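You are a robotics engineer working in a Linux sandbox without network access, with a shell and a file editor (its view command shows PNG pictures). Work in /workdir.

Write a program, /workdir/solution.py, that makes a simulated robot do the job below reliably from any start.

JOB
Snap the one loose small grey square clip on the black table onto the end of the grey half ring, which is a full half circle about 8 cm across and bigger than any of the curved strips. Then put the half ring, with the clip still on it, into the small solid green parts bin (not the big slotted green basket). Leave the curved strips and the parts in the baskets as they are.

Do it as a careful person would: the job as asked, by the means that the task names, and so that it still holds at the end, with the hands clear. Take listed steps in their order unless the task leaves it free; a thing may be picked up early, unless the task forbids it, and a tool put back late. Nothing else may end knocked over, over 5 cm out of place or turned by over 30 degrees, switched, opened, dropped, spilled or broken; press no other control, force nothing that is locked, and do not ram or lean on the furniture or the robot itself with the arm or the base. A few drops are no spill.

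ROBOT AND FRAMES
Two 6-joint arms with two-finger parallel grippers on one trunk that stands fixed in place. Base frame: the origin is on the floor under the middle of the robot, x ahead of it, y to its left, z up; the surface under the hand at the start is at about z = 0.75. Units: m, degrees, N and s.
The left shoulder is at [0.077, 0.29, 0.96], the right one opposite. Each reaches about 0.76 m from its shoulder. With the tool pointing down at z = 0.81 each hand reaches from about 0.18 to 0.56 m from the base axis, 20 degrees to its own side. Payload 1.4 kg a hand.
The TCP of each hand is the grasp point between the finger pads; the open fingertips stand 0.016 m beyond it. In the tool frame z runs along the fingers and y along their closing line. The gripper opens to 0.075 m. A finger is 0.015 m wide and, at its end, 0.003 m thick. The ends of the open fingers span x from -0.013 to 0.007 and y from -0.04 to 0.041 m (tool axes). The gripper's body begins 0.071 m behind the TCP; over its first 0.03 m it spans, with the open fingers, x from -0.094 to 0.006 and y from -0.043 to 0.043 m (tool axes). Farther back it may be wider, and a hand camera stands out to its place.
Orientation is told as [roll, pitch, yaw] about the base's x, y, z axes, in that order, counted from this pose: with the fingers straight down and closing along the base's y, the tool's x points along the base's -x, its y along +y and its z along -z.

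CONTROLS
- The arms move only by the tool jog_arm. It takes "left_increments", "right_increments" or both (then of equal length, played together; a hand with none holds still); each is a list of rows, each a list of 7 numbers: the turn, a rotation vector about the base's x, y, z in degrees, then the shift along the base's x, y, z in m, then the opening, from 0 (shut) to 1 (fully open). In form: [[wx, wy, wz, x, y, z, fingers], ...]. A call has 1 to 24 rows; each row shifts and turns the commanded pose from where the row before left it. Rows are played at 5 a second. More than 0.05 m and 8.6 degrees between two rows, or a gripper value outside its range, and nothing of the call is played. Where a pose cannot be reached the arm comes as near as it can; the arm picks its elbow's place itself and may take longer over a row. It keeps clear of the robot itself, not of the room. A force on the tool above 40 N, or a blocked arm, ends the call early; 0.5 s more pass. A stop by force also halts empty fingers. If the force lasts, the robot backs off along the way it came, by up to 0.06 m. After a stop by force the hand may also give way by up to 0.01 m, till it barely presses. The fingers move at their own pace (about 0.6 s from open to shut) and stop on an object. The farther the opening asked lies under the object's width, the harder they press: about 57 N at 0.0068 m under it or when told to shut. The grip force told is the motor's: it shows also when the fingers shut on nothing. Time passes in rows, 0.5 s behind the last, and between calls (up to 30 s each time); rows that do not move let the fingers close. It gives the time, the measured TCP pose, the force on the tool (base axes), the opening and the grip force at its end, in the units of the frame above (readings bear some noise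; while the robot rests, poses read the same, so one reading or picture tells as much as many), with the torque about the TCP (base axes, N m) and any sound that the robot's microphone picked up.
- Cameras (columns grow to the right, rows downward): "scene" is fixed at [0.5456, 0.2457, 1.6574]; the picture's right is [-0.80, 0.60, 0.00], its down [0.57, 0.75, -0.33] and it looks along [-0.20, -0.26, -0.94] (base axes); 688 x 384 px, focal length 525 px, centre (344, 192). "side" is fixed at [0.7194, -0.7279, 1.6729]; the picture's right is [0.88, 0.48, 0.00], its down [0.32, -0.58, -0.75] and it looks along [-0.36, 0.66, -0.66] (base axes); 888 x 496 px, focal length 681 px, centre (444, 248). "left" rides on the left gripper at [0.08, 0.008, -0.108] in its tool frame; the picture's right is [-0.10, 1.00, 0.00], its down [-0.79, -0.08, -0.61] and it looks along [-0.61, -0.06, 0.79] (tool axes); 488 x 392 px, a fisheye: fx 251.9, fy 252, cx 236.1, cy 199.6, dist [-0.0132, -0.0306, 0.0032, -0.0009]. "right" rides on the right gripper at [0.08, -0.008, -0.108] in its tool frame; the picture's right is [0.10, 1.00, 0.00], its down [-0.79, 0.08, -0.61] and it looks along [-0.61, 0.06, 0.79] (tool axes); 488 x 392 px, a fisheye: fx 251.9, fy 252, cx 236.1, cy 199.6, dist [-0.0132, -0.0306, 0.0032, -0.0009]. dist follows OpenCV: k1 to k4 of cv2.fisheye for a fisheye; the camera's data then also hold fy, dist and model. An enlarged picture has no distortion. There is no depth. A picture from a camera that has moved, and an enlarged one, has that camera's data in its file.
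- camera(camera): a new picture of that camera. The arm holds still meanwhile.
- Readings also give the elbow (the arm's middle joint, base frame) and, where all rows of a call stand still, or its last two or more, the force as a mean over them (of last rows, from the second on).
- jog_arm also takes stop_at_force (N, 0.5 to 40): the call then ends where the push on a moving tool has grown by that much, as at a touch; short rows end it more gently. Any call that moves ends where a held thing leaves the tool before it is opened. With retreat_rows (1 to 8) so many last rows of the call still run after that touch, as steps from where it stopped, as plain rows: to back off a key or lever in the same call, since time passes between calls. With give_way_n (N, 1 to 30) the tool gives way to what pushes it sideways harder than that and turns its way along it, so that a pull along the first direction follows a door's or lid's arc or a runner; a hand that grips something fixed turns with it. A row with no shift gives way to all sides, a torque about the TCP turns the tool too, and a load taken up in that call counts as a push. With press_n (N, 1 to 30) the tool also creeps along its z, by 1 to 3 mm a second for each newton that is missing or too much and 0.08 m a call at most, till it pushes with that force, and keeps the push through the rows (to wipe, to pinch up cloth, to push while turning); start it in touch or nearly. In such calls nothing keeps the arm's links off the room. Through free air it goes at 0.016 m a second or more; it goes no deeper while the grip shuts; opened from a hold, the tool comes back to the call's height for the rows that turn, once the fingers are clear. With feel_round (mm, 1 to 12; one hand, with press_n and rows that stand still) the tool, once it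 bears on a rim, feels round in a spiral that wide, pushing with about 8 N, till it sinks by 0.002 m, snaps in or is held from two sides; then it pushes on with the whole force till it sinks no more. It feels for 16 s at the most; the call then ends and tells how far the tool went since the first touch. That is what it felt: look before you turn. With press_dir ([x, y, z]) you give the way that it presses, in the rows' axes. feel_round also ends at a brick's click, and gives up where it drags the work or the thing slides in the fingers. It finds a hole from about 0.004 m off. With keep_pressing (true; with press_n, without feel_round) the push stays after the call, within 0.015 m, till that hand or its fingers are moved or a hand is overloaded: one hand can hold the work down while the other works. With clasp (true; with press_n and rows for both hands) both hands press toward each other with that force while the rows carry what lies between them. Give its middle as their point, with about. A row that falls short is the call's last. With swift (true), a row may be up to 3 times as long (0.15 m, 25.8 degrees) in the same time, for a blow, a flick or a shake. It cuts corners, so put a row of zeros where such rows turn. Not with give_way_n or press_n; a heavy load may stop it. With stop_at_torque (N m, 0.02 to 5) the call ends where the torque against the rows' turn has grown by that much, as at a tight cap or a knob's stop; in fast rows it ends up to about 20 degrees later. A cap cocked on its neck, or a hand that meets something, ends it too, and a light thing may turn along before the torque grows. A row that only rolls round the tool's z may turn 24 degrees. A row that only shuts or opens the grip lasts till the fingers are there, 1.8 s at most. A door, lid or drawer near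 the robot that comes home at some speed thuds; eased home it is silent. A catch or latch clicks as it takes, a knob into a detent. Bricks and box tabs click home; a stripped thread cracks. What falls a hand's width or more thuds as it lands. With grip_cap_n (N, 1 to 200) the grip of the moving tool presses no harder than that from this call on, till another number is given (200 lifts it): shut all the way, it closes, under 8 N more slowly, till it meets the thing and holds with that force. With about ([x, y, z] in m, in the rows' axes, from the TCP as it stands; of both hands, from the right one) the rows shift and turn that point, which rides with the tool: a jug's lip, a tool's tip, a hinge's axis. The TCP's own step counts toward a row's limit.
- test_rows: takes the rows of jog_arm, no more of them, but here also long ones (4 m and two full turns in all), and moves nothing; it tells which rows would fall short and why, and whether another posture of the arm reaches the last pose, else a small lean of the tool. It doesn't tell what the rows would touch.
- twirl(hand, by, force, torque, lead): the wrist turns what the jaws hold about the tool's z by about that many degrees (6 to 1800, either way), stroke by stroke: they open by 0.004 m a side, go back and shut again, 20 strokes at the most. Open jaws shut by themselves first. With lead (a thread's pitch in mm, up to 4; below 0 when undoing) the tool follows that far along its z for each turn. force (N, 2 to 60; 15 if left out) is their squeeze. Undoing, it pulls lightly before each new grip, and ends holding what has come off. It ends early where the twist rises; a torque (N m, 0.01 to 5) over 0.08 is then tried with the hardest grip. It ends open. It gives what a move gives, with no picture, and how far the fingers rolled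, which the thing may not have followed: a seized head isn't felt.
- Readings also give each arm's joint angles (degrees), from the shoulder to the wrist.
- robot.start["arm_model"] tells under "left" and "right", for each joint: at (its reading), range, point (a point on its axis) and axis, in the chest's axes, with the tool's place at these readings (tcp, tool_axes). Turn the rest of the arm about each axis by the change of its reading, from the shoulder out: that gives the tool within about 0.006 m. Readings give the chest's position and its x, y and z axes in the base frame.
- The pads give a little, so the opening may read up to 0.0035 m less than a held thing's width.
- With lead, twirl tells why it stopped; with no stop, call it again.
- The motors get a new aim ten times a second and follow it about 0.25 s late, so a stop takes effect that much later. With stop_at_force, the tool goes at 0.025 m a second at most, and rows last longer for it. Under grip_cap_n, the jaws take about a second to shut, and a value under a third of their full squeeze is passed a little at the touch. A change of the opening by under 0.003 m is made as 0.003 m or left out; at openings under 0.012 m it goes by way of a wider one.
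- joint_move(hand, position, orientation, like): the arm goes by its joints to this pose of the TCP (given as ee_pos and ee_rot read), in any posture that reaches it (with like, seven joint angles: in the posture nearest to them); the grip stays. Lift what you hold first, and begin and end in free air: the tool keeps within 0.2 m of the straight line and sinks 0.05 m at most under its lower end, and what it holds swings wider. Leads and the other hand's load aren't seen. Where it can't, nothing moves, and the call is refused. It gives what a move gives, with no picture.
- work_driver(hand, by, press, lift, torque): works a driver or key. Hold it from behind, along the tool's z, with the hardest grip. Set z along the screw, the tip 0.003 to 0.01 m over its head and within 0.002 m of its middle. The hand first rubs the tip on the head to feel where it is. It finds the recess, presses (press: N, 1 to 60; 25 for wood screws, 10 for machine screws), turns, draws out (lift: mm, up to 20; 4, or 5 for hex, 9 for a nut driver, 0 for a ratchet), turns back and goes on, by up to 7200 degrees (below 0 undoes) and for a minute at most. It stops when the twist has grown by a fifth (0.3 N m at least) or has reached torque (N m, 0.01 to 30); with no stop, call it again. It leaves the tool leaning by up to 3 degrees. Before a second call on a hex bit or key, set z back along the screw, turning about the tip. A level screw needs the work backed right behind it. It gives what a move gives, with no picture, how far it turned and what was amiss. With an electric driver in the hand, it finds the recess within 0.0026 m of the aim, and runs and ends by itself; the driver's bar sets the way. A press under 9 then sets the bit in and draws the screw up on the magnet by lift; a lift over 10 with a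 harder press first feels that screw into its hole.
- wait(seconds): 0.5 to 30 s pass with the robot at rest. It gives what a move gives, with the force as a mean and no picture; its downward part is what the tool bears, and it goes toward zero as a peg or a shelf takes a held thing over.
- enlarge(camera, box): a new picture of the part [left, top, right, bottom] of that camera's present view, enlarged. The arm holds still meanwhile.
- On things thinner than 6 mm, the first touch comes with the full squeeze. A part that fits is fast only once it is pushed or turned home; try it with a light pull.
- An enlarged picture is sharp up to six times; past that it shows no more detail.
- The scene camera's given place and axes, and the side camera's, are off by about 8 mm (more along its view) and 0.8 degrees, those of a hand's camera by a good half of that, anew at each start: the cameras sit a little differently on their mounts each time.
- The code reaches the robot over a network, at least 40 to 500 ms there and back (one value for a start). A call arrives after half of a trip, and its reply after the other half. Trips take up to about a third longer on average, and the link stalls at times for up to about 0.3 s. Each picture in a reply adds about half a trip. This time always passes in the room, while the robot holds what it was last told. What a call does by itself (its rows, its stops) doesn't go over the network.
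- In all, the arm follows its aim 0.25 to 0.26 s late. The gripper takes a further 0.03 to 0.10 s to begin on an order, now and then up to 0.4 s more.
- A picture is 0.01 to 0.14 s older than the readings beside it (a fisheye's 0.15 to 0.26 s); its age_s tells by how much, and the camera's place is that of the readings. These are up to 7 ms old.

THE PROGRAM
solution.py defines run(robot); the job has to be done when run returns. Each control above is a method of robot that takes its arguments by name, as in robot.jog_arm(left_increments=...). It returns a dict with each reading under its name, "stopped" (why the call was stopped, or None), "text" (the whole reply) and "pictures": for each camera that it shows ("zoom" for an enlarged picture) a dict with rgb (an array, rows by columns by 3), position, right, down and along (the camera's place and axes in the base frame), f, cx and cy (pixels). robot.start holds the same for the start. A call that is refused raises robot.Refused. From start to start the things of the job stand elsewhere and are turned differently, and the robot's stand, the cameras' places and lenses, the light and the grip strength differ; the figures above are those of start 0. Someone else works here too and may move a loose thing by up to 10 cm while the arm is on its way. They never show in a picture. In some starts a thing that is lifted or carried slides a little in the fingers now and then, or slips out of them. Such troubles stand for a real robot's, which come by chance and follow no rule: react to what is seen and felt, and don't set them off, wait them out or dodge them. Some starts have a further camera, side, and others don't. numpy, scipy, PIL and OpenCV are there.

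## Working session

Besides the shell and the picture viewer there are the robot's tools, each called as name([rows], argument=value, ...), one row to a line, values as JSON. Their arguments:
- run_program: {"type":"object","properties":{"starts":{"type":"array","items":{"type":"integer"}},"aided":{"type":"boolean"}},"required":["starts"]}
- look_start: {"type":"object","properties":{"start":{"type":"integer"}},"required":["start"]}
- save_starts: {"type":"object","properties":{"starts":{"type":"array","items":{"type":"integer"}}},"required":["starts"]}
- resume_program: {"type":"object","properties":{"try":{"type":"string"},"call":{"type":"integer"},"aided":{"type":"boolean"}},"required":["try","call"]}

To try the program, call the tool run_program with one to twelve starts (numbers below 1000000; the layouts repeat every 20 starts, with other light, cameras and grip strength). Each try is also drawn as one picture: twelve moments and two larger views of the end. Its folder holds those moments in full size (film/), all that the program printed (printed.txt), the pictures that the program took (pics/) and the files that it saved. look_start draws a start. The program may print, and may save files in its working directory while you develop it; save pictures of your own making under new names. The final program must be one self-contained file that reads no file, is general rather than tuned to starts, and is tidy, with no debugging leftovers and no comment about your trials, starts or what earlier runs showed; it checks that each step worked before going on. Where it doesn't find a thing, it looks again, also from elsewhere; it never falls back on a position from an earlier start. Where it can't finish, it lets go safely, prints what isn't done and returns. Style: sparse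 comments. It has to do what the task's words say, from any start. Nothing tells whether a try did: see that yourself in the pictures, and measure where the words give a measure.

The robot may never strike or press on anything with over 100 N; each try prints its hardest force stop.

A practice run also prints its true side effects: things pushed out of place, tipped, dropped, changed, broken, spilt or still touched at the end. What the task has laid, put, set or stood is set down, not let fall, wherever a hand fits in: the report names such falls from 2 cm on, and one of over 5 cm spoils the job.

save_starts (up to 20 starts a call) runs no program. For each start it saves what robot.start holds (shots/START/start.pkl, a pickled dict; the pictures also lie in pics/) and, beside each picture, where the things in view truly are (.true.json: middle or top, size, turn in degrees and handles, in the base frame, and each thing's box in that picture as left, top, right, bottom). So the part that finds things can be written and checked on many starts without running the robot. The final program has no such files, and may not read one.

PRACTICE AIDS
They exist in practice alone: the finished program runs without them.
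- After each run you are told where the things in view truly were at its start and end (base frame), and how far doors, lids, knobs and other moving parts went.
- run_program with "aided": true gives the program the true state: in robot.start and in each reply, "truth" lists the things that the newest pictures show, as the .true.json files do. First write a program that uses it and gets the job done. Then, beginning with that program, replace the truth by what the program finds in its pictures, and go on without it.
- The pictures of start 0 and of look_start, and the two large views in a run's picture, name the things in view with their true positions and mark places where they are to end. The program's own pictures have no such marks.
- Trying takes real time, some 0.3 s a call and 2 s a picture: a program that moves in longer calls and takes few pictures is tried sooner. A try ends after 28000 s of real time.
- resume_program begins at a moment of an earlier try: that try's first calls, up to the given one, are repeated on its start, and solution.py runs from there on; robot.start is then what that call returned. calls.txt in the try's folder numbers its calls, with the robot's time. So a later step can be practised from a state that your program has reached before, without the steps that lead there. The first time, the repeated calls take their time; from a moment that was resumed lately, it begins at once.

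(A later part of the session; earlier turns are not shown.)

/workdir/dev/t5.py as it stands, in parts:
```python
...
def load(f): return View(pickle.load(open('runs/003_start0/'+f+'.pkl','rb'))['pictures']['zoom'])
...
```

```bash
cd /workdir; ls; ls dev; wc -l dev/*.py; ls runs; ls runs/006_start0; cat runs/006_start0/printed.txt
```

```text
dev
pics
runs
shots
solution.py
start0
base.py
dbg.py
e1.py
kin.py
mont.py
p1_geom.py
p2_fit.py
p3_arm.py
t1.py
t2.py
t3.py
t4.py
t5.py
vis.py
   64 dev/base.py
   33 dev/dbg.py
   57 dev/e1.py
   33 dev/kin.py
   14 dev/mont.py
  183 dev/p1_geom.py
  147 dev/p2_fit.py
  150 dev/p3_arm.py
   21 dev/t1.py
   23 dev/t2.py
   41 dev/t3.py
   44 dev/t4.py
   39 dev/t5.py
  131 dev/vis.py
  980 total
002_start0
003_start0
004_start0
005_start0
006_start0
calls.txt
f001_c003_other.jpg
f002_c005_other.jpg
f003_c012_ring.jpg
f004_c017_ring.jpg
f005_c026_ring.jpg
f006_c037_ring.jpg
f007_c040_ring.jpg
f008_c046_clip.jpg
f009_c050_clip.jpg
f010_c055_clip.jpg
f011_c061_clip.jpg
f012_c064_clip.jpg
f013_c069_L.jpg
f014_c070_R.jpg
film
film.png
pics
printed.txt
solution.py
state.pkl
[3 3] calibrate left 0.829 [ 1.87  0.32 -1.06]
[5 6] calibrate right 0.809 [-1.67 -3.6   0.67]
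[9 23] TEXT left hand out of reach, approached as far as the arm can: row 19 (row 19: the arm would meet the robot's body; short by 0.003 m and 1.0 degrees)
[11 26] TEXT left hand out of reach, approached as far as the arm can: row 1 (row 1: the arm would meet the robot's body; short by 0.017 m and 4.0 degrees)
[12 26] hover 0.211 [387.7  -36.05 739.18] mm [-136.11 -105.88   -7.42] deg 0.298
[13 28] TEXT left hand out of reach, approached as far as the arm can: row 1 (row 1: the arm would meet the robot's body; short by 0.005 m and 1.0 degrees)
[14 28] TEXT left hand out of reach, approached as far as the arm can: row 1 (row 1: the arm would meet the robot's body; short by 0.005 m and 1.0 degrees)
[15 29] TEXT left hand out of reach, approached as far as the arm can: row 1 (row 1: the arm would meet the robot's body; short by 0.005 m and 1.0 degrees)
[16 30] TEXT left hand out of reach, approached as far as the arm can: row 1 (row 1: the arm would meet the robot's body; short by 0.005 m and 1.0 degrees)
[17 30] near 0.224 [393.58 -35.74 730.33] mm [-135.18 -100.66  -12.99] deg [ 36.73  56.76 145.48] mm [-4.36 31.58 14.03] deg
[18 31] TEXT left hand out of reach, approached as far as the arm can: row 1 (row 1: the arm would meet the robot's body; short by 0.005 m and 1.0 degrees)
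[19 32] TEXT left hand out of reach, approached as far as the arm can: row 1 (row 1: the arm would meet the robot's body; short by 0.005 m and 1.0 degrees)
[20 33] TEXT left hand out of reach, approached as far as the arm can: row 1 (row 1: the arm would meet the robot's body; short by 0.005 m and 1.0 degrees)
[21 34] TEXT left hand out of reach, approached as far as the arm can: row 1 (row 1: the arm would meet the robot's body; short by 0.005 m and 1.0 degrees)
[22 35] TEXT left hand out of reach, approached as far as the arm can: row 1 (row 1: the arm would meet the robot's body; short by 0.005 m and 1.0 degrees)
[23 36] TEXT left hand out of reach, approached as far as the arm can: row 1 (row 1: the arm would meet the robot's body; short by 0.006 m and 1.0 degrees)
[24 36] TEXT left hand out of reach, approached as far as the arm can: row 1 (row 1: the arm would meet the robot's body; short by 0.005 m and 1.0 degrees)
[25 37] TEXT left hand out of reach, approached as far as the arm can: row 1 (row 1: the arm would meet the robot's body; short by 0.005 m and 1.0 degrees)
[26 37] near 0.226 [392.84 -35.22 731.58] mm [-135.77 -100.95  -13.61] deg [ 37.1   55.82 144.3 ] mm [-5.11 31.38 14.24] deg
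[27 38] TEXT left hand out of reach, approached as far as the arm can: row 1 (row 1: the arm would meet the robot's body; short by 0.004 m and 1.0 degrees)
[28 39] TEXT left hand out of reach, approached as far as the arm can: row 1 (row 1: the arm would meet the robot's body; short by 0.004 m and 1.0 degrees)
[28 39] down [119.65  60.68 -51.01] mm [ 14.19   5.23 -31.38] deg [-0.9, 2.7, 3.8]
[29 40] TEXT left hand out of reach, approached as far as the arm can: row 1 (row 1: the arm would meet the robot's body; short by 0.004 m and 1.0 degrees)
[30 41] TEXT left hand out of reach, approached as far as the arm can: row 1 (row 1: the arm would meet the robot's body; short by 0.004 m and 1.0 degrees)
[30 41] down [119.61  60.76 -50.98] mm [ 14.27   5.3  -31.39] deg [-0.5, 1.2, 3.2]
[31 42] TEXT left hand out of reach, approached as far as the arm can: row 1 (row 1: the arm would meet the robot's body; short by 0.004 m and 1.0 degrees)
[32 43] TEXT left hand out of reach, approached as far as the arm can: row 1 (row 1: the arm would meet the robot's body; short by 0.004 m and 1.0 degrees)
[32 43] down [119.61  60.76 -50.98] mm [ 14.27   5.3  -31.39] deg [-0.4, 1.8, 3.8]
[33 44] TEXT left hand out of reach, approached as far as the arm can: row 1 (row 1: the arm would meet the robot's body; short by 0.004 m and 1.0 degrees)
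[34 44] TEXT left hand out of reach, approached as far as the arm can: row 1 (row 1: the arm would meet the robot's body; short by 0.004 m and 1.0 degrees)
[34 44] down [119.63  60.74 -50.89] mm [ 14.27   5.3  -31.39] deg [0.2, 1.5, 2.6]
[35 45] TEXT left hand out of reach, approached as far as the arm can: row 1 (row 1: the arm would meet the robot's body; short by 0.004 m and 1.0 degrees)
[36 46] TEXT left hand out of reach, approached as far as the arm can: row 1 (row 1: the arm would meet the robot's body; short by 0.004 m and 1.0 degrees)
[36 46] down [119.55  61.13 -50.78] mm [ 14.27   5.3  -31.39] deg [-1.2, 1.0, 2.9]
[37 46] at 0.225 [ 37.6   53.98 142.19] mm [-6.08 31.14 14.93] deg
[38 48] grip 0.0 41.3 [-1.0, 0.8, 3.3]
[40 50] held 0.214 [ 8.75  2.09 -0.76] mm [ 2.68 -0.03  2.09] deg 0.0
[46 66] hover 0.854 [ 370.28 -176.09  756.94] mm [  7.22   0.57 178.55] deg 0.378
[50 69] near 0.859 [ 371.53 -175.68  757.72] mm [  7.42   0.27 178.42] deg [ -1.91  -0.25 -19.63] mm [-0.09 -0.16 -0.24] deg
[55 73] near 0.875 [ 371.84 -175.4   757.47] mm [  7.3    0.54 178.47] deg [-4.31 -0.74 -9.23] mm [0.12 0.72 0.2 ] deg
[56 74] down [ 2.15  0.08 -5.81] mm [-0.1   0.42  0.  ] deg [1.8, 0.8, -0.7]
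[57 75] down [ 0.52  0.83 -4.05] mm [-0.2   0.12  0.01] deg [2.8, -0.1, -0.2]
[58 76] down [-2.34  0.32 -1.07] mm [-0.42 -0.38  0.21] deg [2.1, 1.4, 0.8]
[59 77] down [-0.55 -0.11  1.39] mm [ 0.   -0.18 -0.09] deg [0.0, 1.3, 1.6]
[60 78] down [ 0.02 -0.22  2.94] mm [0.2  0.02 0.01] deg [1.6, 0.3, 0.6]
[61 78] at 0.873 [-0.86 -1.33  2.31] mm [-0.19  0.03  0.18] deg
[62 80] grip 0.013 56.9 [0.2, -0.6, 1.8]
[64 82] held 0.686 [-1.02  0.17  2.16] mm [-0.02 -0.3  -0.46] deg 0.013
clock: 90.6
left_ee_pos: [0.2798, -0.0051, 0.8247]
left_ee_rot: [-23.8, -23.0, -45.5]
left_contact_force: [-1.7, 2.1, 0.8]
left_ft_torque: [0.02, 0.07, -0.04]
left_opening: 0.0
left_finger_force: 41.5
left_joint angles: [43.9, 23.1, 0.0, 117.8, 16.8, 65.6, -1.6]
left_elbow: [0.1493, 0.2139, 1.2029]
right_ee_pos: [0.3388, -0.0378, 0.8282]
right_ee_rot: [55.0, -0.4, -0.1]
right_contact_force: [-0.2, -0.7, 1.3]
right_ft_torque: [-0.07, 0.01, -0.04]
right_opening: 0.0134
right_finger_force: 56.9
right_joint angles: [21.4, 30.6, 0.0, 124.9, -3.4, 40.5, 34.4]
right_elbow: [0.2039, -0.2441, 1.1871]
left joints allow a turn about the tool's z of: [120.0, -120.0]
chest position: [-0.0002, -0.0, 0.9598]
chest axes: [[1.0, 0.0, 0.0], [0.0, 1.0, 0.0], [0.0, 0.0, 1.0]] [ 0.77  0.4   2.06  0.29  1.14 -0.03] [ 0.37  0.53  2.18 -0.06  0.71  0.6 ]
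{'A': [[0.9999548063016336, 0.007983788026448052, -0.005161829424813012, 0.0004785337744353122], [0.007982434750763004, -0.999968099893873, -0.0002827190958930262, -0.0001707219903635141], [-0.005163921931239187, 0.00024150235219327836, -0.999986637704175, 0.011665808737532975], [0.0, 0.0, 0.0, 1.0]], 'B': [[0.6413082635412465, -0.0592764136255366, -0.7649902077160241, -0.027461216479356024], [-0.7664199118369475, -0.0022031800806810997, -0.6423360995128471, 0.015410928555370833], [0.03638996913378126, 0.9982391761422847, -0.0468435412967045, 0.01463653993970775], [0.0, 0.0, 0.0, 1.0]], 'ml': [[-0.09817389229140991, -0.7871943538758464, -0.6088406491836297, 0.07804758680577097], [0.9951692347084257, -0.07783221097412563, -0.05983595260982239, 0.006433094036628586], [-0.0002848898036489209, -0.611773811274125, 0.791032693810396, -0.10703355721039141], [0.0, 0.0, 0.0, 1.0]], 'mr': [[0.09631636687516418, -0.787788617323275, -0.6083685165159778, 0.08131909968565922], [0.9953501036248883, 0.07693912786689427, 0.05795292759651191, -0.004256669621350512], [0.0011526863813237735, -0.6111214813921735, 0.7915359791539122, -0.10858708885611366], [0.0, 0.0, 0.0, 1.0]]}
```

```bash
cd /workdir; cat dev/p1_geom.py dev/dbg.py dev/p2_fit.py
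```

```text
"""Snap the grey clip onto the half ring and lay the two in the small green bin."""
import itertools

import cv2
import numpy as np
from scipy.spatial.transform import Rotation

MM = 1e-3
TABLE = 0.75
EX, EY, EZ = np.eye(3)
DOWN = np.diag([-1.0, 1.0, -1.0])
RNG = np.random.default_rng(0)


class Trouble(Exception):
    """A step did not work out."""


# ---------------------------------------------------------------- geometry

def rot(w):
    return cv2.Rodrigues(np.asarray(w, float))[0]


def turn(axis, degrees):
    return rot(np.asarray(axis) * np.radians(degrees))


def rotvec(R):
    return Rotation.from_matrix(R).as_rotvec()


def frame(R=np.eye(3), p=(0, 0, 0)):
    T = np.eye(4)
    T[:3, :3], T[:3, 3] = R, p
    return T


def shift(p):
    return frame(p=p)


def inv(T):
    return frame(T[:3, :3].T, -T[:3, :3].T @ T[:3, 3])


def apply(T, P):
    return np.asarray(P) @ T[:3, :3].T + T[:3, 3]


def step(d):
    return frame(rot(d[3:]), d[:3])


def gap(A, B):
    """Shift and turn from frame A to frame B, in A's axes."""
    D = inv(A) @ B
    return np.r_[D[:3, 3], rotvec(D[:3, :3])]


def axes(*columns):
    u, _, v = np.linalg.svd(np.stack(columns, 1).astype(float))
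    return u @ v


def norm(v):
    return float(np.linalg.norm(v))


# ---------------------------------------------------------------- shapes

class Shape:
    """Points P on a thing's edges, their directions D, and boxes that fill the thing."""

    def __init__(self, boxes, P=None, D=None):
        self.into = np.array([inv(T) for T, _ in boxes]).reshape(-1, 4, 4)
        self.half = np.array([h for _, h in boxes]).reshape(-1, 1, 3)
        self.P, self.D = P, D

    def local(self, P):
        return P @ self.into[:, :3, :3].transpose(0, 2, 1) + self.into[:, None, :3, 3]

    def contains(self, P):
        return (np.abs(self.local(P)) < self.half).all(2).any(0)

    def hides(self, P, eye):
        a = self.local(P)
        d = self.local(eye[None]) - a
        d[np.abs(d) < 1e-12] = 1e-12
        t1, t2 = (1e-5 - self.half - a) / d, (self.half - 1e-5 - a) / d
        near, far = np.minimum(t1, t2).max(2), np.maximum(t1, t2).min(2)
        return ((near < far) & (far > 1e-4)).any(0)


def box(*spans):
    b = np.array(spans) * MM
    return shift(b.mean(1)), np.abs(b[:, 1] - b[:, 0]) / 2


def along(a, b, n):
    a, b = np.asarray(a, float), np.asarray(b, float)
    t = (np.arange(n)[:, None] + 0.5) / n
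    return a + t * (b - a), np.tile((b - a) / norm(b - a), (n, 1))


def stacked(lines):
    return np.vstack([p for p, _ in lines]), np.vstack([d for _, d in lines])


def clip_shape():
    """x points out of the mouth, z toward the slatted plate; the other face is open at the mouth."""
    wide, plate, deep = (-4.5, 4.5), (0.91, 1.63), (-1.63, 1.63)
    boxes = [box((-2.19, 2.74), wide, (-1.63, -0.91)), box((-6.05, -5.28), wide, deep),
             box((-6.05, 6.05), (-1.2, 1.2), plate)]
    for s in (1, -1):
        boxes += [box((-6.8, 6.8), (s * 5.65, s * 7), (-2.17, 2.17)),
                  box((-6.21, 6.21), (s * 3.73, s * 4.5), deep),
                  box((-6.05, 6.05), (s * 2.08, s * 4.5), plate),
                  box((s * 4.78, s * 6.05), wide, plate)]
        boxes += [box((e * 5.27, e * 6.51), (s * 4.5, s * 7), deep) for e in (1, -1)]
    lines = []
    for (T, h), k, u, v in itertools.product(boxes, range(3), (1, -1), (1, -1)):
        ends = [T[:3, 3] + np.roll([e, u, v], k) * h for e in (-1, 1)]
        lines.append(along(*ends, max(1, int(2 * h[k] / 4e-4))))
    P, D = stacked(lines)
    shape = Shape(boxes)
    filled = sum(shape.contains(P + 3e-5 * (u * np.roll(D, 1, 1) + v * np.roll(D, 2, 1))).astype(int)
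                 for u in (1, -1) for v in (1, -1))
    _, first = np.unique(np.round(np.c_[P, D] / 2e-4), axis=0, return_index=True)
    keep = first[filled[first] % 2 == 1]
    shape.P, shape.D = P[keep], D[keep]
    return shape


STRAIGHT, RADIUS, HALF_WIDTH, HALF_THICK = 12.7 * MM, 33.3 * MM, 3.45 * MM, 0.71 * MM
LENGTH = STRAIGHT + np.pi * RADIUS


def ring_line(s):
    """Place, tangent and outward normal at s from the tip; x runs along the straight end, the arc bends to -z."""
    a = np.maximum(np.asarray(s) - STRAIGHT, 0) / RADIUS
    place = np.stack([np.minimum(s, STRAIGHT) + RADIUS * np.sin(a), 0 * a, RADIUS * (np.cos(a) - 1)], -1)
    return place, np.stack([np.cos(a), 0 * a, -np.sin(a)], -1), np.stack([np.sin(a), 0 * a, np.cos(a)], -1)


def ring_shape():
    knots = ring_line(np.r_[0, np.linspace(STRAIGHT, LENGTH, 21)])[0]
    boxes = []
    for a, b in zip(knots, knots[1:]):
        d = (b - a) / norm(b - a)
        boxes.append((frame(axes(d, EY, np.cross(d, EY)), (a + b) / 2),
                      np.array([norm(b - a) / 2, HALF_WIDTH, HALF_THICK - 1.2e-4])))
    C, D, N = ring_line(np.r_[np.linspace(4e-4, 0.025, 45), np.linspace(0.026, LENGTH - 5e-4, 80)])
    lines = [(C + u * HALF_WIDTH * EY + v * HALF_THICK * N, D) for u in (1, -1) for v in (1, -1)]
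    for end, u in itertools.product((0.0, LENGTH), (1, -1)):
        c, _, n = ring_line(end)
        w, t = HALF_WIDTH * EY, HALF_THICK * n
        lines += [along(c + u * t - 0.9 * w, c + u * t + 0.9 * w, 14), along(c + u * w - 0.7 * t, c + u * w + 0.7 * t, 4)]
    return Shape(boxes, *stacked(lines))


def finger_shape(opening):
    """The fingers' outline as their own hand's camera sees it, in the tool frame."""
    outline = [((6.5, 0, 15), (6.22, 0.05, 3), 16), ((6.5, 0.1, 15), (6.5, 1, 15), 4),
               ((6.5, 1.2, 15.8), (6.5, 2.2, 15.85), 4), ((5.93, 3.47, 13.5), (6.18, 7.71, -11), 30),
               ((6.18, 7.71, -11), (6.67, 11.39, -21), 16)]
    return Shape([], *stacked([along(*((np.array([a, b]) * MM + EY * opening / 2) * [1, s, 1]), n)
                               for a, b, n in outline for s in (1, -1)]))


def behind_fingers(P, eye, opening):
    """Which points a hand's fingers cover from the eye, all in that hand's tool frame."""
    d = eye - P
    d /= np.linalg.norm(d, axis=1, keepdims=True)
    x, y, z = np.moveaxis(P[:, None] + d[:, None] * np.geomspace(4e-4, 0.07, 22)[:, None], 2, 0)
    y = np.abs(y) - opening / 2
    thick = np.interp(-z, [-0.016, 0.011, 0.06], [0.0036, 0.0083, 0.028])
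    return ((z < 0.0164) & (x < 0.0075) & (x > -0.0075 - 0.7 * (0.016 - z)) & (y > -2e-4) & (y < thick)).any(1)


CLIP, RING = clip_shape(), ring_shape()


import pickle, time, os, sys
from PIL import Image
np.set_printoptions(precision=2, suppress=True, linewidth=200)
DBG = {'n': 0, 'calls': 0, 'clock': 0, 'save': True}
def dbg(*a):
    print('[%d %.0f]' % (DBG['calls'], DBG['clock']), *[round(float(x), 3) if isinstance(x, (float, np.floating)) else x for x in a])
def dbg_call(name, arguments, reply):
    DBG['calls'] += 1; DBG['clock'] = reply.get('clock', DBG['clock'])
    if reply.get('stopped'): dbg('STOPPED', name, reply['stopped'])
    known = ('left_', 'right_', 'chest', 'clock', 'left joints', 'right joints')
    if name != 'enlarge':
        for line in reply['text'].split('\n'):
            if line and not line.startswith(known) and not line.startswith('picture'): dbg('TEXT', line[:300])
def dbg_draw(view, items, scale=2):
    im = cv2.resize(view.rgb, None, fx=scale, fy=scale, interpolation=cv2.INTER_CUBIC)
    for (shape, T, which), col in zip(items, [(255, 0, 0), (0, 255, 0), (0, 100, 255)]):
        for u, v in view.outline(shape, T, which)[2]:
            cv2.circle(im, (int((u*scale-.5)*16), int((v*scale-.5)*16)), 14, col, -1, cv2.LINE_AA, 4)
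    return im
def dbg_save(im, tag):
    DBG['n'] += 1; DBG['last'] = im
    if DBG['save']: Image.fromarray(im).save('f%03d_c%03d_%s.jpg' % (DBG['n'], DBG['calls'], tag), quality=88)
def dbg_fit(view, shape, best, covered, scores):
    tag = 'clip' if shape is CLIP else 'ring' if shape is RING else 'other'
    im = dbg_draw(view, [(shape, best[1], view.seen(shape, best[1], covered))])
    cv2.putText(im, str([float(s) for s in scores]), (5, 50), 0, 0.8, (255, 255, 0), 2)
    dbg_save(im, tag)
def dbg_pose(T):
    return '%s mm %s deg' % (T[:3, 3]/MM, np.degrees(rotvec(T[:3, :3])))
def dbg_gap(A, B):
    d = gap(A, B); return '%s mm %s deg' % (d[:3]/MM, np.degrees(d[3:]))


# ---------------------------------------------------------------- fitting shapes to pictures

class View:
    """An undistorted picture and the camera's frame in whatever frame the fit is made."""

    def __init__(self, picture, T=None):
        self.rgb, self.f = picture['rgb'], picture['f']
        self.centre = np.array([picture['cx'], picture['cy']])
        self.T = camera_frame(picture) if T is None else T
        self.smooth = cv2.GaussianBlur(self.rgb.astype(np.float32), (0, 0), 0.8)
        self.maps = {}

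    def pixels(self, P):
        return self.centre + self.f * P[..., :2] / P[..., 2:]

    def outline(self, shape, T, which):
        """Camera coordinates, pixels and edge normals of those of the points that lie in the picture."""
        T = inv(self.T) @ T
        P = apply(T, shape.P[which])
        uv = self.pixels(P)
        d = self.pixels(P + 1e-4 * shape.D[which] @ T[:3, :3].T) - uv
        size = np.linalg.norm(d, axis=1)
        ok = (size > 2.5e-5 * self.f / P[:, 2]) & (uv > 3).all(1) & (uv < np.array(self.rgb.shape[1::-1]) - 4).all(1)
        return which[ok], P[ok], uv[ok], d[ok, ::-1] * [-1, 1] / size[ok, None]

    def seen(self, shape, T, covered=None):
        eye = self.T[:3, 3]
        which = np.flatnonzero(~shape.hides(shape.P, apply(inv(T), eye)))
        return which if covered is None else which[~covered(apply(T, shape.P[which]), eye)]

    def edges(self, uv, n, reach):
        """Offset along n to the likeliest edge within reach, and how clear that edge is."""
        if not len(uv):
            return np.zeros(0), np.zeros(0)
        k = np.arange(-reach - 1.5, reach + 1.6, 0.5)
        profile = 0
        for aside in (-1.2, 0, 1.2):
            q = (uv[:, None] + k[:, None] * n[:, None] + aside * n[:, None, ::-1] * [1, -1] - 0.5).astype(np.float32)
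            profile = profile + cv2.remap(self.smooth, q, None, cv2.INTER_CUBIC, borderMode=cv2.BORDER_REPLICATE) / 3
        g = np.linalg.norm(profile[:, 2:] - profile[:, :-2], axis=2)
        k, a, b, c = k[2:-2], g[:, :-2], g[:, 1:-1], g[:, 2:]
        merit = np.where((b >= a) & (b > c), b / (b + 8), 0) * np.exp(-(k / reach) ** 2)
        best = np.arange(len(uv)), merit.argmax(1)
        a, b, c = a[best], b[best], c[best]
        offset = k[best[1]] + 0.5 * np.clip(0.5 * (a - c) / np.minimum(a - 2 * b + c, -1e-6), -0.5, 0.5)
        return offset, np.where(merit[best] > 0, b ** 2 / (b ** 2 + 25), 0)

    def edge_maps(self, cell):
        """Edge strength in twelve directions, pooled over cells of that many pixels."""
        if cell not in self.maps:
            gx, gy = (cv2.Sobel(self.smooth, cv2.CV_32F, dx, 1 - dx) / 8 for dx in (1, 0))
            xx, xy, yy = (gx * gx).sum(2), (gx * gy).sum(2), (gy * gy).sum(2)
            whole, maps = xx + yy, []
            for a in np.arange(12) * np.pi / 12:
                c, s = np.float32(np.cos(a)), np.float32(np.sin(a))
                part = (c * c * xx + 2 * c * s * xy + s * s * yy) / (whole + 1e-3)
                strength = cv2.dilate(whole / (whole + 25) * part ** 4, np.ones((cell, cell)))
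                maps.append(cv2.GaussianBlur(strength[cell // 2::cell, cell // 2::cell], (0, 0), 0.5))
            self.maps[cell] = np.array(maps)
        return self.maps[cell]

    def slide(self, shape, T, which, reach, cell):
        """Slide a pose across the view, up to reach metres, to where its outline matches best."""
        _, P, uv, n = self.outline(shape, T, which)
        if len(P) < 8:
            return 0.0, T
        depth = P[:, 2].mean()
        r = int(reach * self.f / depth / cell) + 1
        maps = self.edge_maps(cell)
        bins = np.round(np.arctan2(n[:, 1], n[:, 0]) / np.pi * 12).astype(int) % 12
        total = np.zeros((2 * r + 1, 2 * r + 1), np.float32)
        for b, (u, v) in zip(bins, (uv // cell).astype(int)):
            u0, v0 = max(u - r, 0), max(v - r, 0)
            part = maps[b, v0:v + r + 1, u0:u + r + 1]
            total[v0 - v + r:v0 - v + r + part.shape[0], u0 - u + r:u0 - u + r + part.shape[1]] += part
        v, u = np.unravel_index(total.argmax(), total.shape)
        move = np.array([u - r, v - r, 0]) * cell * depth / self.f
        return total.max() / len(which), shift(self.T[:3, :3] @ move) @ T

    def measure(self, shape, T, which, reach):
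        """Edge offsets, their weights, and the points and gradients (in the fit's frame) they belong to."""
        _, P, uv, n = self.outline(shape, T, which)
        g = self.f / P[:, 2:] * np.c_[n, -(n * P[:, :2]).sum(1) / P[:, 2]]
        return (*self.edges(uv, n, reach), apply(self.T, P), g @ self.T[:3, :3].T)


def camera_frame(picture):
    return frame(axes(picture['right'], picture['down'], picture['along']), picture['position'])


def jacobian(T, P, g):
    g = g @ T[:3, :3]
    return np.c_[g, np.cross(apply(inv(T), P), g)]


def solve(J, offset, weight, reach, damping):
    d = np.zeros(J.shape[1])
    for _ in range(4):
        w = weight / (1 + ((offset - J @ d) / (0.25 * reach)) ** 2)
        d = np.linalg.solve(J.T @ (J * w[:, None]) + np.diag(damping), J.T @ (w * offset))
    return d, weight * np.exp(-(offset - J @ d) ** 2)


FREE, NO_TURN = [2e5] * 3 + [2e2] * 3, [2e5] * 3 + [1e12] * 3


def refine(view, shape, T, which, reaches, damping=FREE):
    for reach in reaches:
        offset, weight, P, g = view.measure(shape, T, which, reach)
        d, good = solve(jacobian(T, P, g), offset, weight, reach, damping)
        T = T @ step(d)
    return good.sum() / max(len(good), 0.6 * len(which), 1), T


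def locate(view, shape, guesses, reach, degrees, depth, covered=None, tries=60, damping=FREE):
    """Best pose near the guesses, and the share of its outline that the picture confirms."""
    def jitter(T, scale):
        middle = apply(T, shape.P.mean(0))
        ray = middle - view.T[:3, 3]
        d = np.r_[ray / norm(ray) * RNG.uniform(-depth, depth), np.radians(RNG.uniform(-1, 1, 3) * degrees)]
        return shift(middle) @ step(d * scale) @ shift(-middle) @ T

    def best(found, n):
        return sorted(found, key=lambda item: -item[0])[:n]

    results = []
    for guess in guesses:
        which = view.seen(shape, guess, covered)
        few = RNG.permutation(which)[:140]
        found = [view.slide(shape, jitter(guess, k > 0), few, reach, 4) for k in range(tries)]
        near = 8 * norm(guess[:3, 3] - view.T[:3, 3]) / view.f
        found = [view.slide(shape, jitter(T, 0.4 * (k > 0)), few, near, 2)
                 for _, T in best(found, 5) for k in range(max(1, tries // 6))]
        found = [refine(view, shape, T, which, (5, 4, 3, 2), damping) for _, T in best(found, 6)]
        results.append(best(found, 1)[0])
    final = []
    for _, T in best(results, 3):
        which = view.seen(shape, T, covered)
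        score, T = refine(view, shape, T, which, (3, 2, 2), damping)
        for _ in range(min(8, tries // 4)):
            start = view.slide(shape, jitter(T, 0.3), RNG.permutation(which)[:140], near, 2)[1]
            score, T = best([(score, T), refine(view, shape, start, which, (6, 4, 3, 2, 2), damping)], 1)[0]
        final.append(refine(view, shape, T, view.seen(shape, T, covered), (2, 2), damping))
    dbg_fit(view, shape, best(final, 1)[0], covered, [round(s, 2) for s, _ in final])  # dbg
    return best(final, 1)[0]
```

```bash
cd /workdir; cat dev/p3_arm.py dev/e1.py; cat runs/006_start0/calls.txt
```

```text
# ---------------------------------------------------------------- the arms

JOINTS = [0, 1, 3, 4, 5, 6]
WIDEST = 0.075


class Cell:
    """The robot's calls and its latest readings."""

    def __init__(self, robot):
        self.robot, self.now = robot, dict(robot.start)
        self.lenses = dict(robot.start['pictures'])

    def call(self, name, **arguments):
        reply = getattr(self.robot, name)(**arguments)
        self.now.update(reply)
        dbg_call(name, arguments, reply)  # dbg
        return reply

    def zoom(self, camera, P, margin=0.0):
        """An enlarged picture that shows the points P, given in that camera's frame."""
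        lens = self.lenses[camera]
        P = np.atleast_2d(P)
        flat = P[:, :2] / P[:, 2:]
        if lens.get('model') == 'fisheye':
            r = np.maximum(np.linalg.norm(P[:, :2], axis=1), 1e-9)
            angle = np.arctan2(r, P[:, 2])
            flat = P[:, :2] * (angle * np.polyval(np.r_[lens['dist'][::-1], 1], angle ** 2) / r)[:, None]
        uv = flat * lens['f'] + [lens['cx'], lens['cy']]
        size = np.array(lens['rgb'].shape[1::-1])
        half = np.ptp(uv, axis=0).max() / 2 + margin * lens['f'] / norm(P.mean(0))
        half = min(max(half, (size.max() if lens.get('model') == 'fisheye' else size.min()) / 12), size.min() / 2)
        middle = np.clip((uv.min(0) + uv.max(0)) / 2, half, size - half)
        corners = np.r_[np.floor(middle - half + 1e-6), np.floor(middle + half)]
        return self.call('enlarge', camera=camera, box=[int(c) for c in corners])['pictures']['zoom']


class Arm:
    def __init__(self, cell, side):
        self.cell, self.side = cell, side
        model, chest = cell.robot.start['arm_model'][side], np.array(cell.now['chest position'])
        self.rest, self.limits = np.radians(model['at'])[JOINTS], np.radians(model['range'])[JOINTS]
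        self.points, self.axes = np.array(model['point'])[JOINTS] + chest, np.array(model['axis'])[JOINTS]
        self.home = frame(axes(*model['tool_axes']), model['tcp'] + chest)
        self.mount = inv(self.pose) @ camera_frame(cell.lenses[side])
        self.grip = min(1.0, self.opening / WIDEST)
        self.holds = None

    def read(self, name):
        return self.cell.now[f'{self.side}_{name}']

    @property
    def pose(self):
        return frame(Rotation.from_euler('xyz', self.read('ee_rot'), degrees=True).as_matrix() @ DOWN,
                     self.read('ee_pos'))

    @property
    def opening(self):
        return self.read('opening')

    @property
    def joints(self):
        return np.radians(self.read('joint angles'))[JOINTS]

    def forward(self, q):
        T, points, directions = np.eye(4), [], []
        for point, axis, angle in zip(self.points, self.axes, q - self.rest):
            points.append(apply(T, point))
            directions.append(T[:3, :3] @ axis)
            T = T @ frame(rot(axis * angle), point) @ shift(-point)
        T = T @ self.home
        return T, np.c_[np.cross(directions, T[:3, 3] - points), directions].T

    def inverse(self, T):
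        """Joint angles for a tool pose and their least distance from a limit, in degrees (below 0: out of reach)."""
        weights = np.array([1, 1, 1, 0.2, 0.2, 0.2])
        for roll in (0, -100, 100):
            q = np.radians([25, 25, 100, 40, 90, roll])
            for _ in range(40):
                here, J = self.forward(q)
                e = np.r_[T[:3, 3] - here[:3, 3], rotvec(T[:3, :3] @ here[:3, :3].T)] * weights
                J = J * weights[:, None]
                d = np.linalg.solve(J.T @ J + 1e-5 * np.eye(6), J.T @ e)
                q = q + d * min(1, 0.4 / max(np.abs(d).max(), 1e-9))
                if norm(e) < 1e-5:
                    q = (q + np.pi) % (2 * np.pi) - np.pi
                    margin = np.degrees(min((q - self.limits[:, 0]).min(), (self.limits[:, 1] - q).min()))
                    if margin > -60:
                        return q, margin
                    break
        return q, -180.0

    def play(self, moves, **options):
        """Play rows of (shift, turn in radians), both in base axes."""
        rows = [[*map(float, np.degrees(m[3:])), *map(float, m[:3]), float(self.grip)] for m in moves]
        for i in range(0, len(rows), 24):
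            reply = self.cell.call('jog_arm', **{f'{self.side}_increments': rows[i:i + 24]}, **options)
            if reply['stopped']:
                return reply['stopped']
        return None

    def jog(self, p=(0, 0, 0), w=(0, 0, 0), pace=0.02, rest=0):
        n = int(max(norm(p) / pace, np.degrees(norm(w)) / 6)) + 1
        return self.play([np.r_[p, w] / n] * n + [np.zeros(6)] * rest)

    def miss(self, T):
        here = self.pose
        return T[:3, 3] - here[:3, 3], rotvec(T[:3, :3] @ here[:3, :3].T)

    def move(self, T, pace=0.02):
        """Go straight to a pose; a large turn takes the way round that the joints allow."""
        p, w = self.miss(T)
        if norm(w) < 0.5:
            return self.jog(p, w, pace)
        q0, q1 = self.joints, self.inverse(T)[0]
        n = int(max(norm(p) / pace, np.degrees(np.abs(q1 - q0).sum()) / 7)) + 1
        way = [self.forward(q0 + (q1 - q0) * k / n)[0][:3, :3] for k in range(n + 1)]
        way[0], way[-1] = self.pose[:3, :3], T[:3, :3]
        return self.play([np.r_[p / n, rotvec(b @ a.T)] for a, b in zip(way, way[1:])])

    def settle(self, T, within=1.2 * MM, times=4):
        for _ in range(times):
            p, w = self.miss(T)
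            if norm(p) < within and np.degrees(norm(w)) < 0.8:
                break
            self.move(T)

    def set_grip(self, opening):
        self.grip = min(1.0, opening / WIDEST)
        self.jog(rest=4)

    def look(self, P, margin=0.0):
        """An enlarged view of points given in the tool frame; fits in it are in the tool frame too."""
        return View(self.cell.zoom(self.side, apply(inv(self.mount), P), margin), self.mount)

    def covers(self, P, eye):
        return behind_fingers(P, eye, self.opening)

    def calibrate(self):
        """Find where the camera really sits from the fingers' outline."""
        self.set_grip(0.03)
        fingers = finger_shape(self.opening)
        view = self.look(fingers.P, 0.008)
        score, T = locate(view, fingers, [np.eye(4)], 0.012, 0, 0.012, tries=18, damping=NO_TURN)
        if score > 0.4:
            self.mount = inv(T) @ self.mount
        dbg('calibrate', self.side, score, T[:3, 3] / MM)  # dbg
        return score


def ring_grasp(degrees):
    c, t, n = ring_line(STRAIGHT + RADIUS * np.radians(degrees))
    return inv(frame(axes(t, -n, EY), c - EY * (0.016 - HALF_WIDTH)))

CLIP_GRASP = frame(np.diag([1., -1, -1]), [0.0015, 0, 0.016 - 0.00217])

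def pick(arm, shape, where, grasp, opening, ways):
    arm.grip = opening / WIDEST
    hover = shift(EZ * 0.04) @ where @ inv(grasp)
    arm.move(shift(EZ * 0.05) @ hover); arm.move(hover)
    view = arm.look(apply(inv(arm.pose) @ where, shape.P), 0.02)
    t = time.time()
    score, T = locate(view, shape, [inv(arm.pose) @ where @ w for w in ways], 0.02, 7, 0.01, arm.covers)
    where = arm.pose @ T
    dbg('hover', score, dbg_pose(where), time.time() - t)
    for height in (0.02, 0.011):
        arm.settle(shift(EZ * height) @ where @ inv(grasp))
        view = arm.look(apply(inv(arm.pose) @ where, shape.P), 0.005)
        score, T = locate(view, shape, [inv(arm.pose) @ where], 0.005, 2, 0.003, arm.covers, 18)
        where = arm.pose @ T
        dbg('near', score, dbg_pose(where), dbg_gap(grasp, T))
    goal = where @ inv(grasp)
    for h in (0.006, 0.003, 0.0, -0.002, -0.002):
        arm.move(shift(EZ * h) @ goal, 0.004)
        dbg('down', dbg_gap(goal, arm.pose), arm.read('contact_force'))
    view = arm.look(apply(inv(arm.pose) @ where, shape.P), 0.005)
    score, T = locate(view, shape, [inv(arm.pose) @ where], 0.005, 2, 0.003, arm.covers, 18)
    dbg('at', score, dbg_gap(grasp, T))
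    arm.set_grip(0)
    dbg('grip', arm.opening, arm.read('finger_force'), arm.read('contact_force'))
    arm.jog(EZ * 0.04, pace=0.01)
    view = arm.look(apply(grasp, shape.P), 0.005)
    score, T = locate(view, shape, [grasp], 0.005, 5, 0.003, arm.covers, 30)
    dbg('held', score, dbg_gap(grasp, T), arm.opening)
    return T

def run(robot):
    cell = Cell(robot)
    cell.call('wait', seconds=0.5)
    L, R = Arm(cell, 'left'), Arm(cell, 'right')
    for a in (L, R): a.calibrate()
    things = {t['name']: t for t in robot.start['truth']}
    clip = frame(turn(EZ, 180), things['grey clip']['centre'])
    ring = frame(turn(EZ, 92.7) @ np.diag([1., -1, -1]), np.array(things['half ring']['centre']) + [-0.031, -0.026, 0])
    R.move(frame(DOWN, [0.3, -0.2, 0.95]))
    B = pick(L, RING, ring, ring_grasp(50), 0.02, [np.eye(4)])
    L.move(frame(turn(EX, -35) @ DOWN @ turn(EZ, 50), [0.29, 0.07, 0.87]))
    A = pick(R, CLIP, clip, CLIP_GRASP, 0.03, [np.eye(4)])
    mate = frame(turn(EX, 55) @ DOWN, [0.34, -0.04, 0.83]) @ CLIP_GRASP
    R.move(mate @ inv(A)); R.settle(mate @ inv(A))
    goal = mate @ shift([0.03, 0, -0.008]) @ inv(B)
    L.move(goal); L.settle(goal)
    print(cell.now['text'], L.joints, R.joints)
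    pickle.dump(dict(A=A, B=B, ml=L.mount, mr=R.mount), open('state.pkl', 'wb'))
    print(repr(dict(A=A.tolist(), B=B.tolist(), ml=L.mount.tolist(), mr=R.mount.tolist())))
    v = L.look(apply(inv(L.pose) @ mate, CLIP.P), 0.025); dbg_save(dbg_draw(v, [(RING, B, v.seen(RING, B, L.covers)), (CLIP, inv(L.pose) @ R.pose @ A, v.seen(CLIP, inv(L.pose) @ R.pose @ A, L.covers))]), 'L')
    v = R.look(apply(A, CLIP.P), 0.035); dbg_save(dbg_draw(v, [(CLIP, A, v.seen(CLIP, A, R.covers))]), 'R')
1 1.1 s wait
2 3.1 s jog_arm
3 3.3 s enlarge
4 5.5 s jog_arm
5 5.7 s enlarge
6 7.9 s jog_arm
7 13.4 s jog_arm
8 18.9 s jog_arm
9 23.4 s jog_arm
10 25.4 s jog_arm
11 26.2 s jog_arm
12 26.4 s enlarge
13 27.6 s jog_arm
14 28.4 s jog_arm
15 29.3 s jog_arm
16 30.1 s jog_arm
17 30.2 s enlarge
18 31.4 s jog_arm
19 32.2 s jog_arm
20 33.0 s jog_arm
21 33.9 s jog_arm
22 34.7 s jog_arm
23 35.6 s jog_arm
24 36.4 s jog_arm
25 37.2 s jog_arm
26 37.4 s enlarge
27 38.5 s jog_arm
28 39.3 s jog_arm
29 40.1 s jog_arm
30 41.0 s jog_arm
31 41.8 s jog_arm
32 42.7 s jog_arm
33 43.5 s jog_arm
34 44.4 s jog_arm
35 45.2 s jog_arm
36 46.0 s jog_arm
37 46.2 s enlarge
38 48.3 s jog_arm
39 49.9 s jog_arm
40 50.0 s enlarge
41 55.8 s jog_arm
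42 61.2 s jog_arm
43 62.2 s jog_arm
44 64.3 s jog_arm
45 65.5 s jog_arm
46 65.7 s enlarge
47 67.2 s jog_arm
48 68.0 s jog_arm
49 68.8 s jog_arm
50 69.0 s enlarge
51 70.1 s jog_arm
52 70.9 s jog_arm
53 71.8 s jog_arm
54 72.6 s jog_arm
55 72.7 s enlarge
56 74.1 s jog_arm
57 75.1 s jog_arm
58 76.1 s jog_arm
59 77.0 s jog_arm
60 77.8 s jog_arm
61 78.0 s enlarge
62 80.1 s jog_arm
63 81.7 s jog_arm
64 81.9 s enlarge
65 87.3 s jog_arm
66 88.1 s jog_arm
67 89.7 s jog_arm
68 90.6 s jog_arm
69 90.7 s enlarge
70 90.9 s enlarge
```

View /workdir/runs/006_start0/film.png

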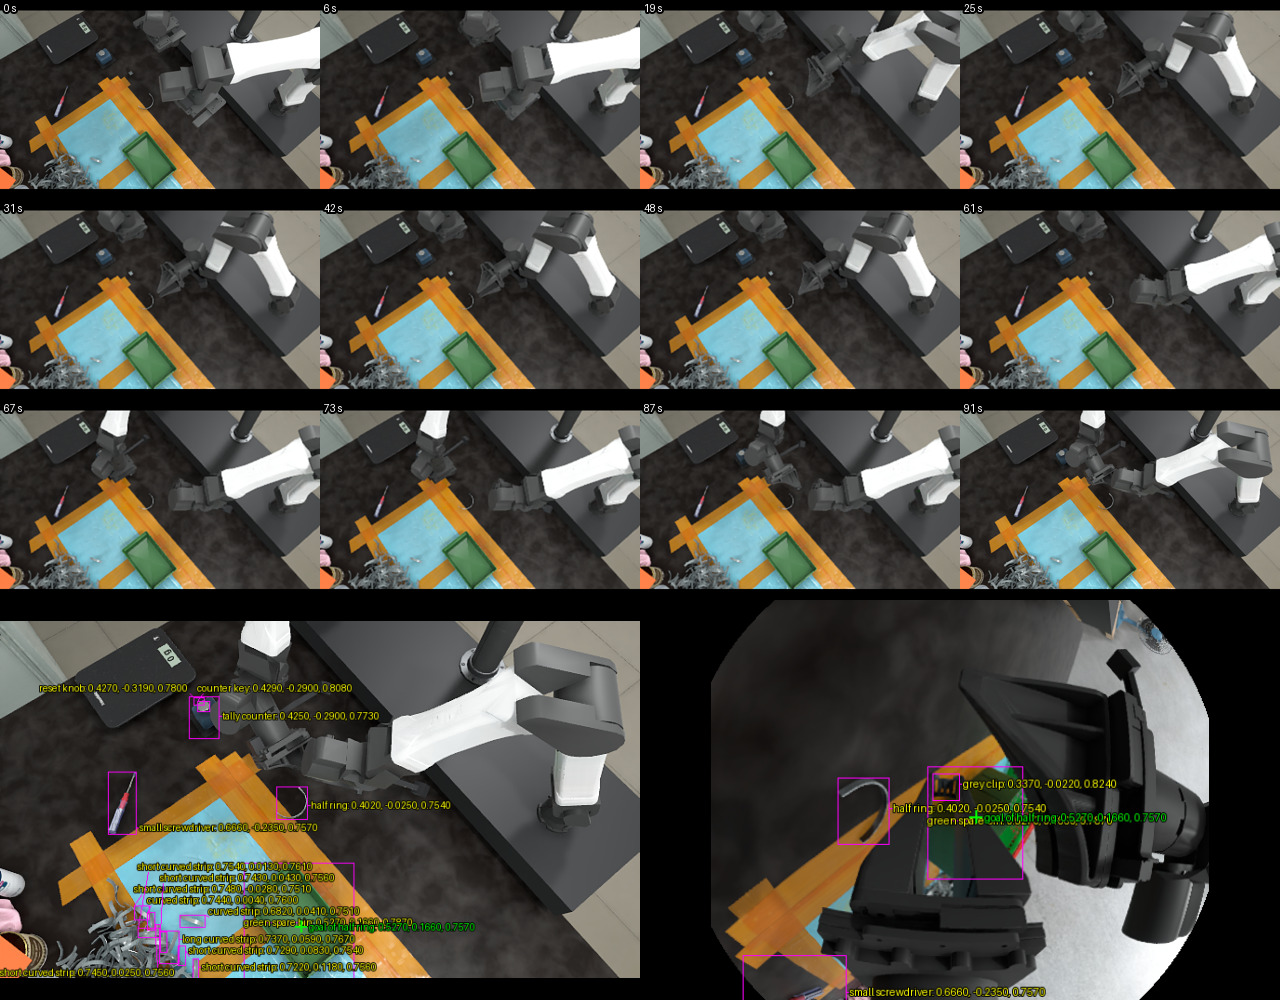

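```bash
cd /workdir; ls runs/006_start0/film runs/006_start0/pics; python3 - <<'E'
import pickle,numpy as np
np.set_printoptions(precision=3,suppress=True,linewidth=200)
s=pickle.load(open('shots/0/start.pkl','rb'))
for k,v in s['arm_model'].items():
    print(k)
    if isinstance(v,dict):
        for kk,vv in v.items(): print('  ',kk,vv)
    else: print(v)
E
```

```text
runs/006_start0/film:
00_0s.png
01_6s.png
02_19s.png
03_25s.png
04_31s.png
05_42s.png
06_48s.png
07_61s.png
08_67s.png
09_73s.png
10_87s.png
11_91s.png

runs/006_start0/pics:
000_left.json
000_left.png
000_right.json
000_right.png
000_scene.json
000_scene.png
000_side.json
000_side.png
003_zoom.json
003_zoom.png
006_zoom.json
006_zoom.png
016_zoom.json
016_zoom.png
021_zoom.json
021_zoom.png
032_zoom.json
032_zoom.png
044_zoom.json
044_zoom.png
048_zoom.json
048_zoom.png
056_zoom.json
056_zoom.png
061_zoom.json
061_zoom.png
067_zoom.json
067_zoom.png
074_zoom.json
074_zoom.png
077_zoom.json
077_zoom.png
083_zoom.json
083_zoom.png
084_zoom.json
084_zoom.png
left
   at [29.52, 13.34, 0.0, 81.28, 85.26, 89.43, 29.21]
   range [[-148.0, 173.0], [-88.0, 118.0], [0.0, 0.0], [2.0, 175.0], [-88.0, 88.0], [2.0, 178.0], [-118.0, 118.0]]
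   point [[0.06, 0.3, -0.0409], [0.0774, 0.2901, 0.0], [0.0774, 0.2901, 0.0], [0.1304, 0.2601, 0.2569], [0.3471, 0.1374, 0.2969], [0.3816, 0.1179, 0.223], [0.3471, 0.137, 0.1876]]
   axis [[0.0, 0.0, -1.0], [0.4928, 0.8702, 0.0], [0.0, 0.0, 0.0], [0.4928, 0.8702, 0.0], [0.4928, 0.8702, 0.0], [0.8702, -0.4928, 0.0021], [0.0031, 0.0097, 0.9999]]
   slides [False, False, False, False, False, False, False]
   tcp [0.3027, 0.136, 0.0568]
   tool_axes [[-1.0, 0.0056, 0.003], [0.0055, 0.9999, -0.0097], [-0.0031, -0.0097, -0.9999]]
right
   at [40.38, 9.62, 0.0, 85.91, 84.55, 90.23, 40.12]
   range [[-148.0, 173.0], [-88.0, 118.0], [0.0, 0.0], [2.0, 175.0], [-88.0, 88.0], [2.0, 178.0], [-118.0, 118.0]]
   point [[0.06, -0.3, -0.0409], [0.0752, -0.287, 0.0], [0.0752, -0.287, 0.0], [0.1088, -0.2584, 0.2603], [0.299, -0.0967, 0.2964], [0.329, -0.0712, 0.2223], [0.299, -0.097, 0.1871]]
   axis [[0.0, 0.0, 1.0], [-0.6478, 0.7618, 0.0], [0.0, 0.0, 0.0], [-0.6478, 0.7618, 0.0], [-0.6478, 0.7618, 0.0], [-0.7618, -0.6478, 0.0014], [0.0016, -0.004, -1.0]]
   slides [False, False, False, False, False, False, False]
   tcp [0.2552, -0.0977, 0.056]
   tool_axes [[-1.0, -0.0045, -0.0015], [-0.0045, 1.0, -0.004], [0.0016, -0.004, -1.0]]
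```

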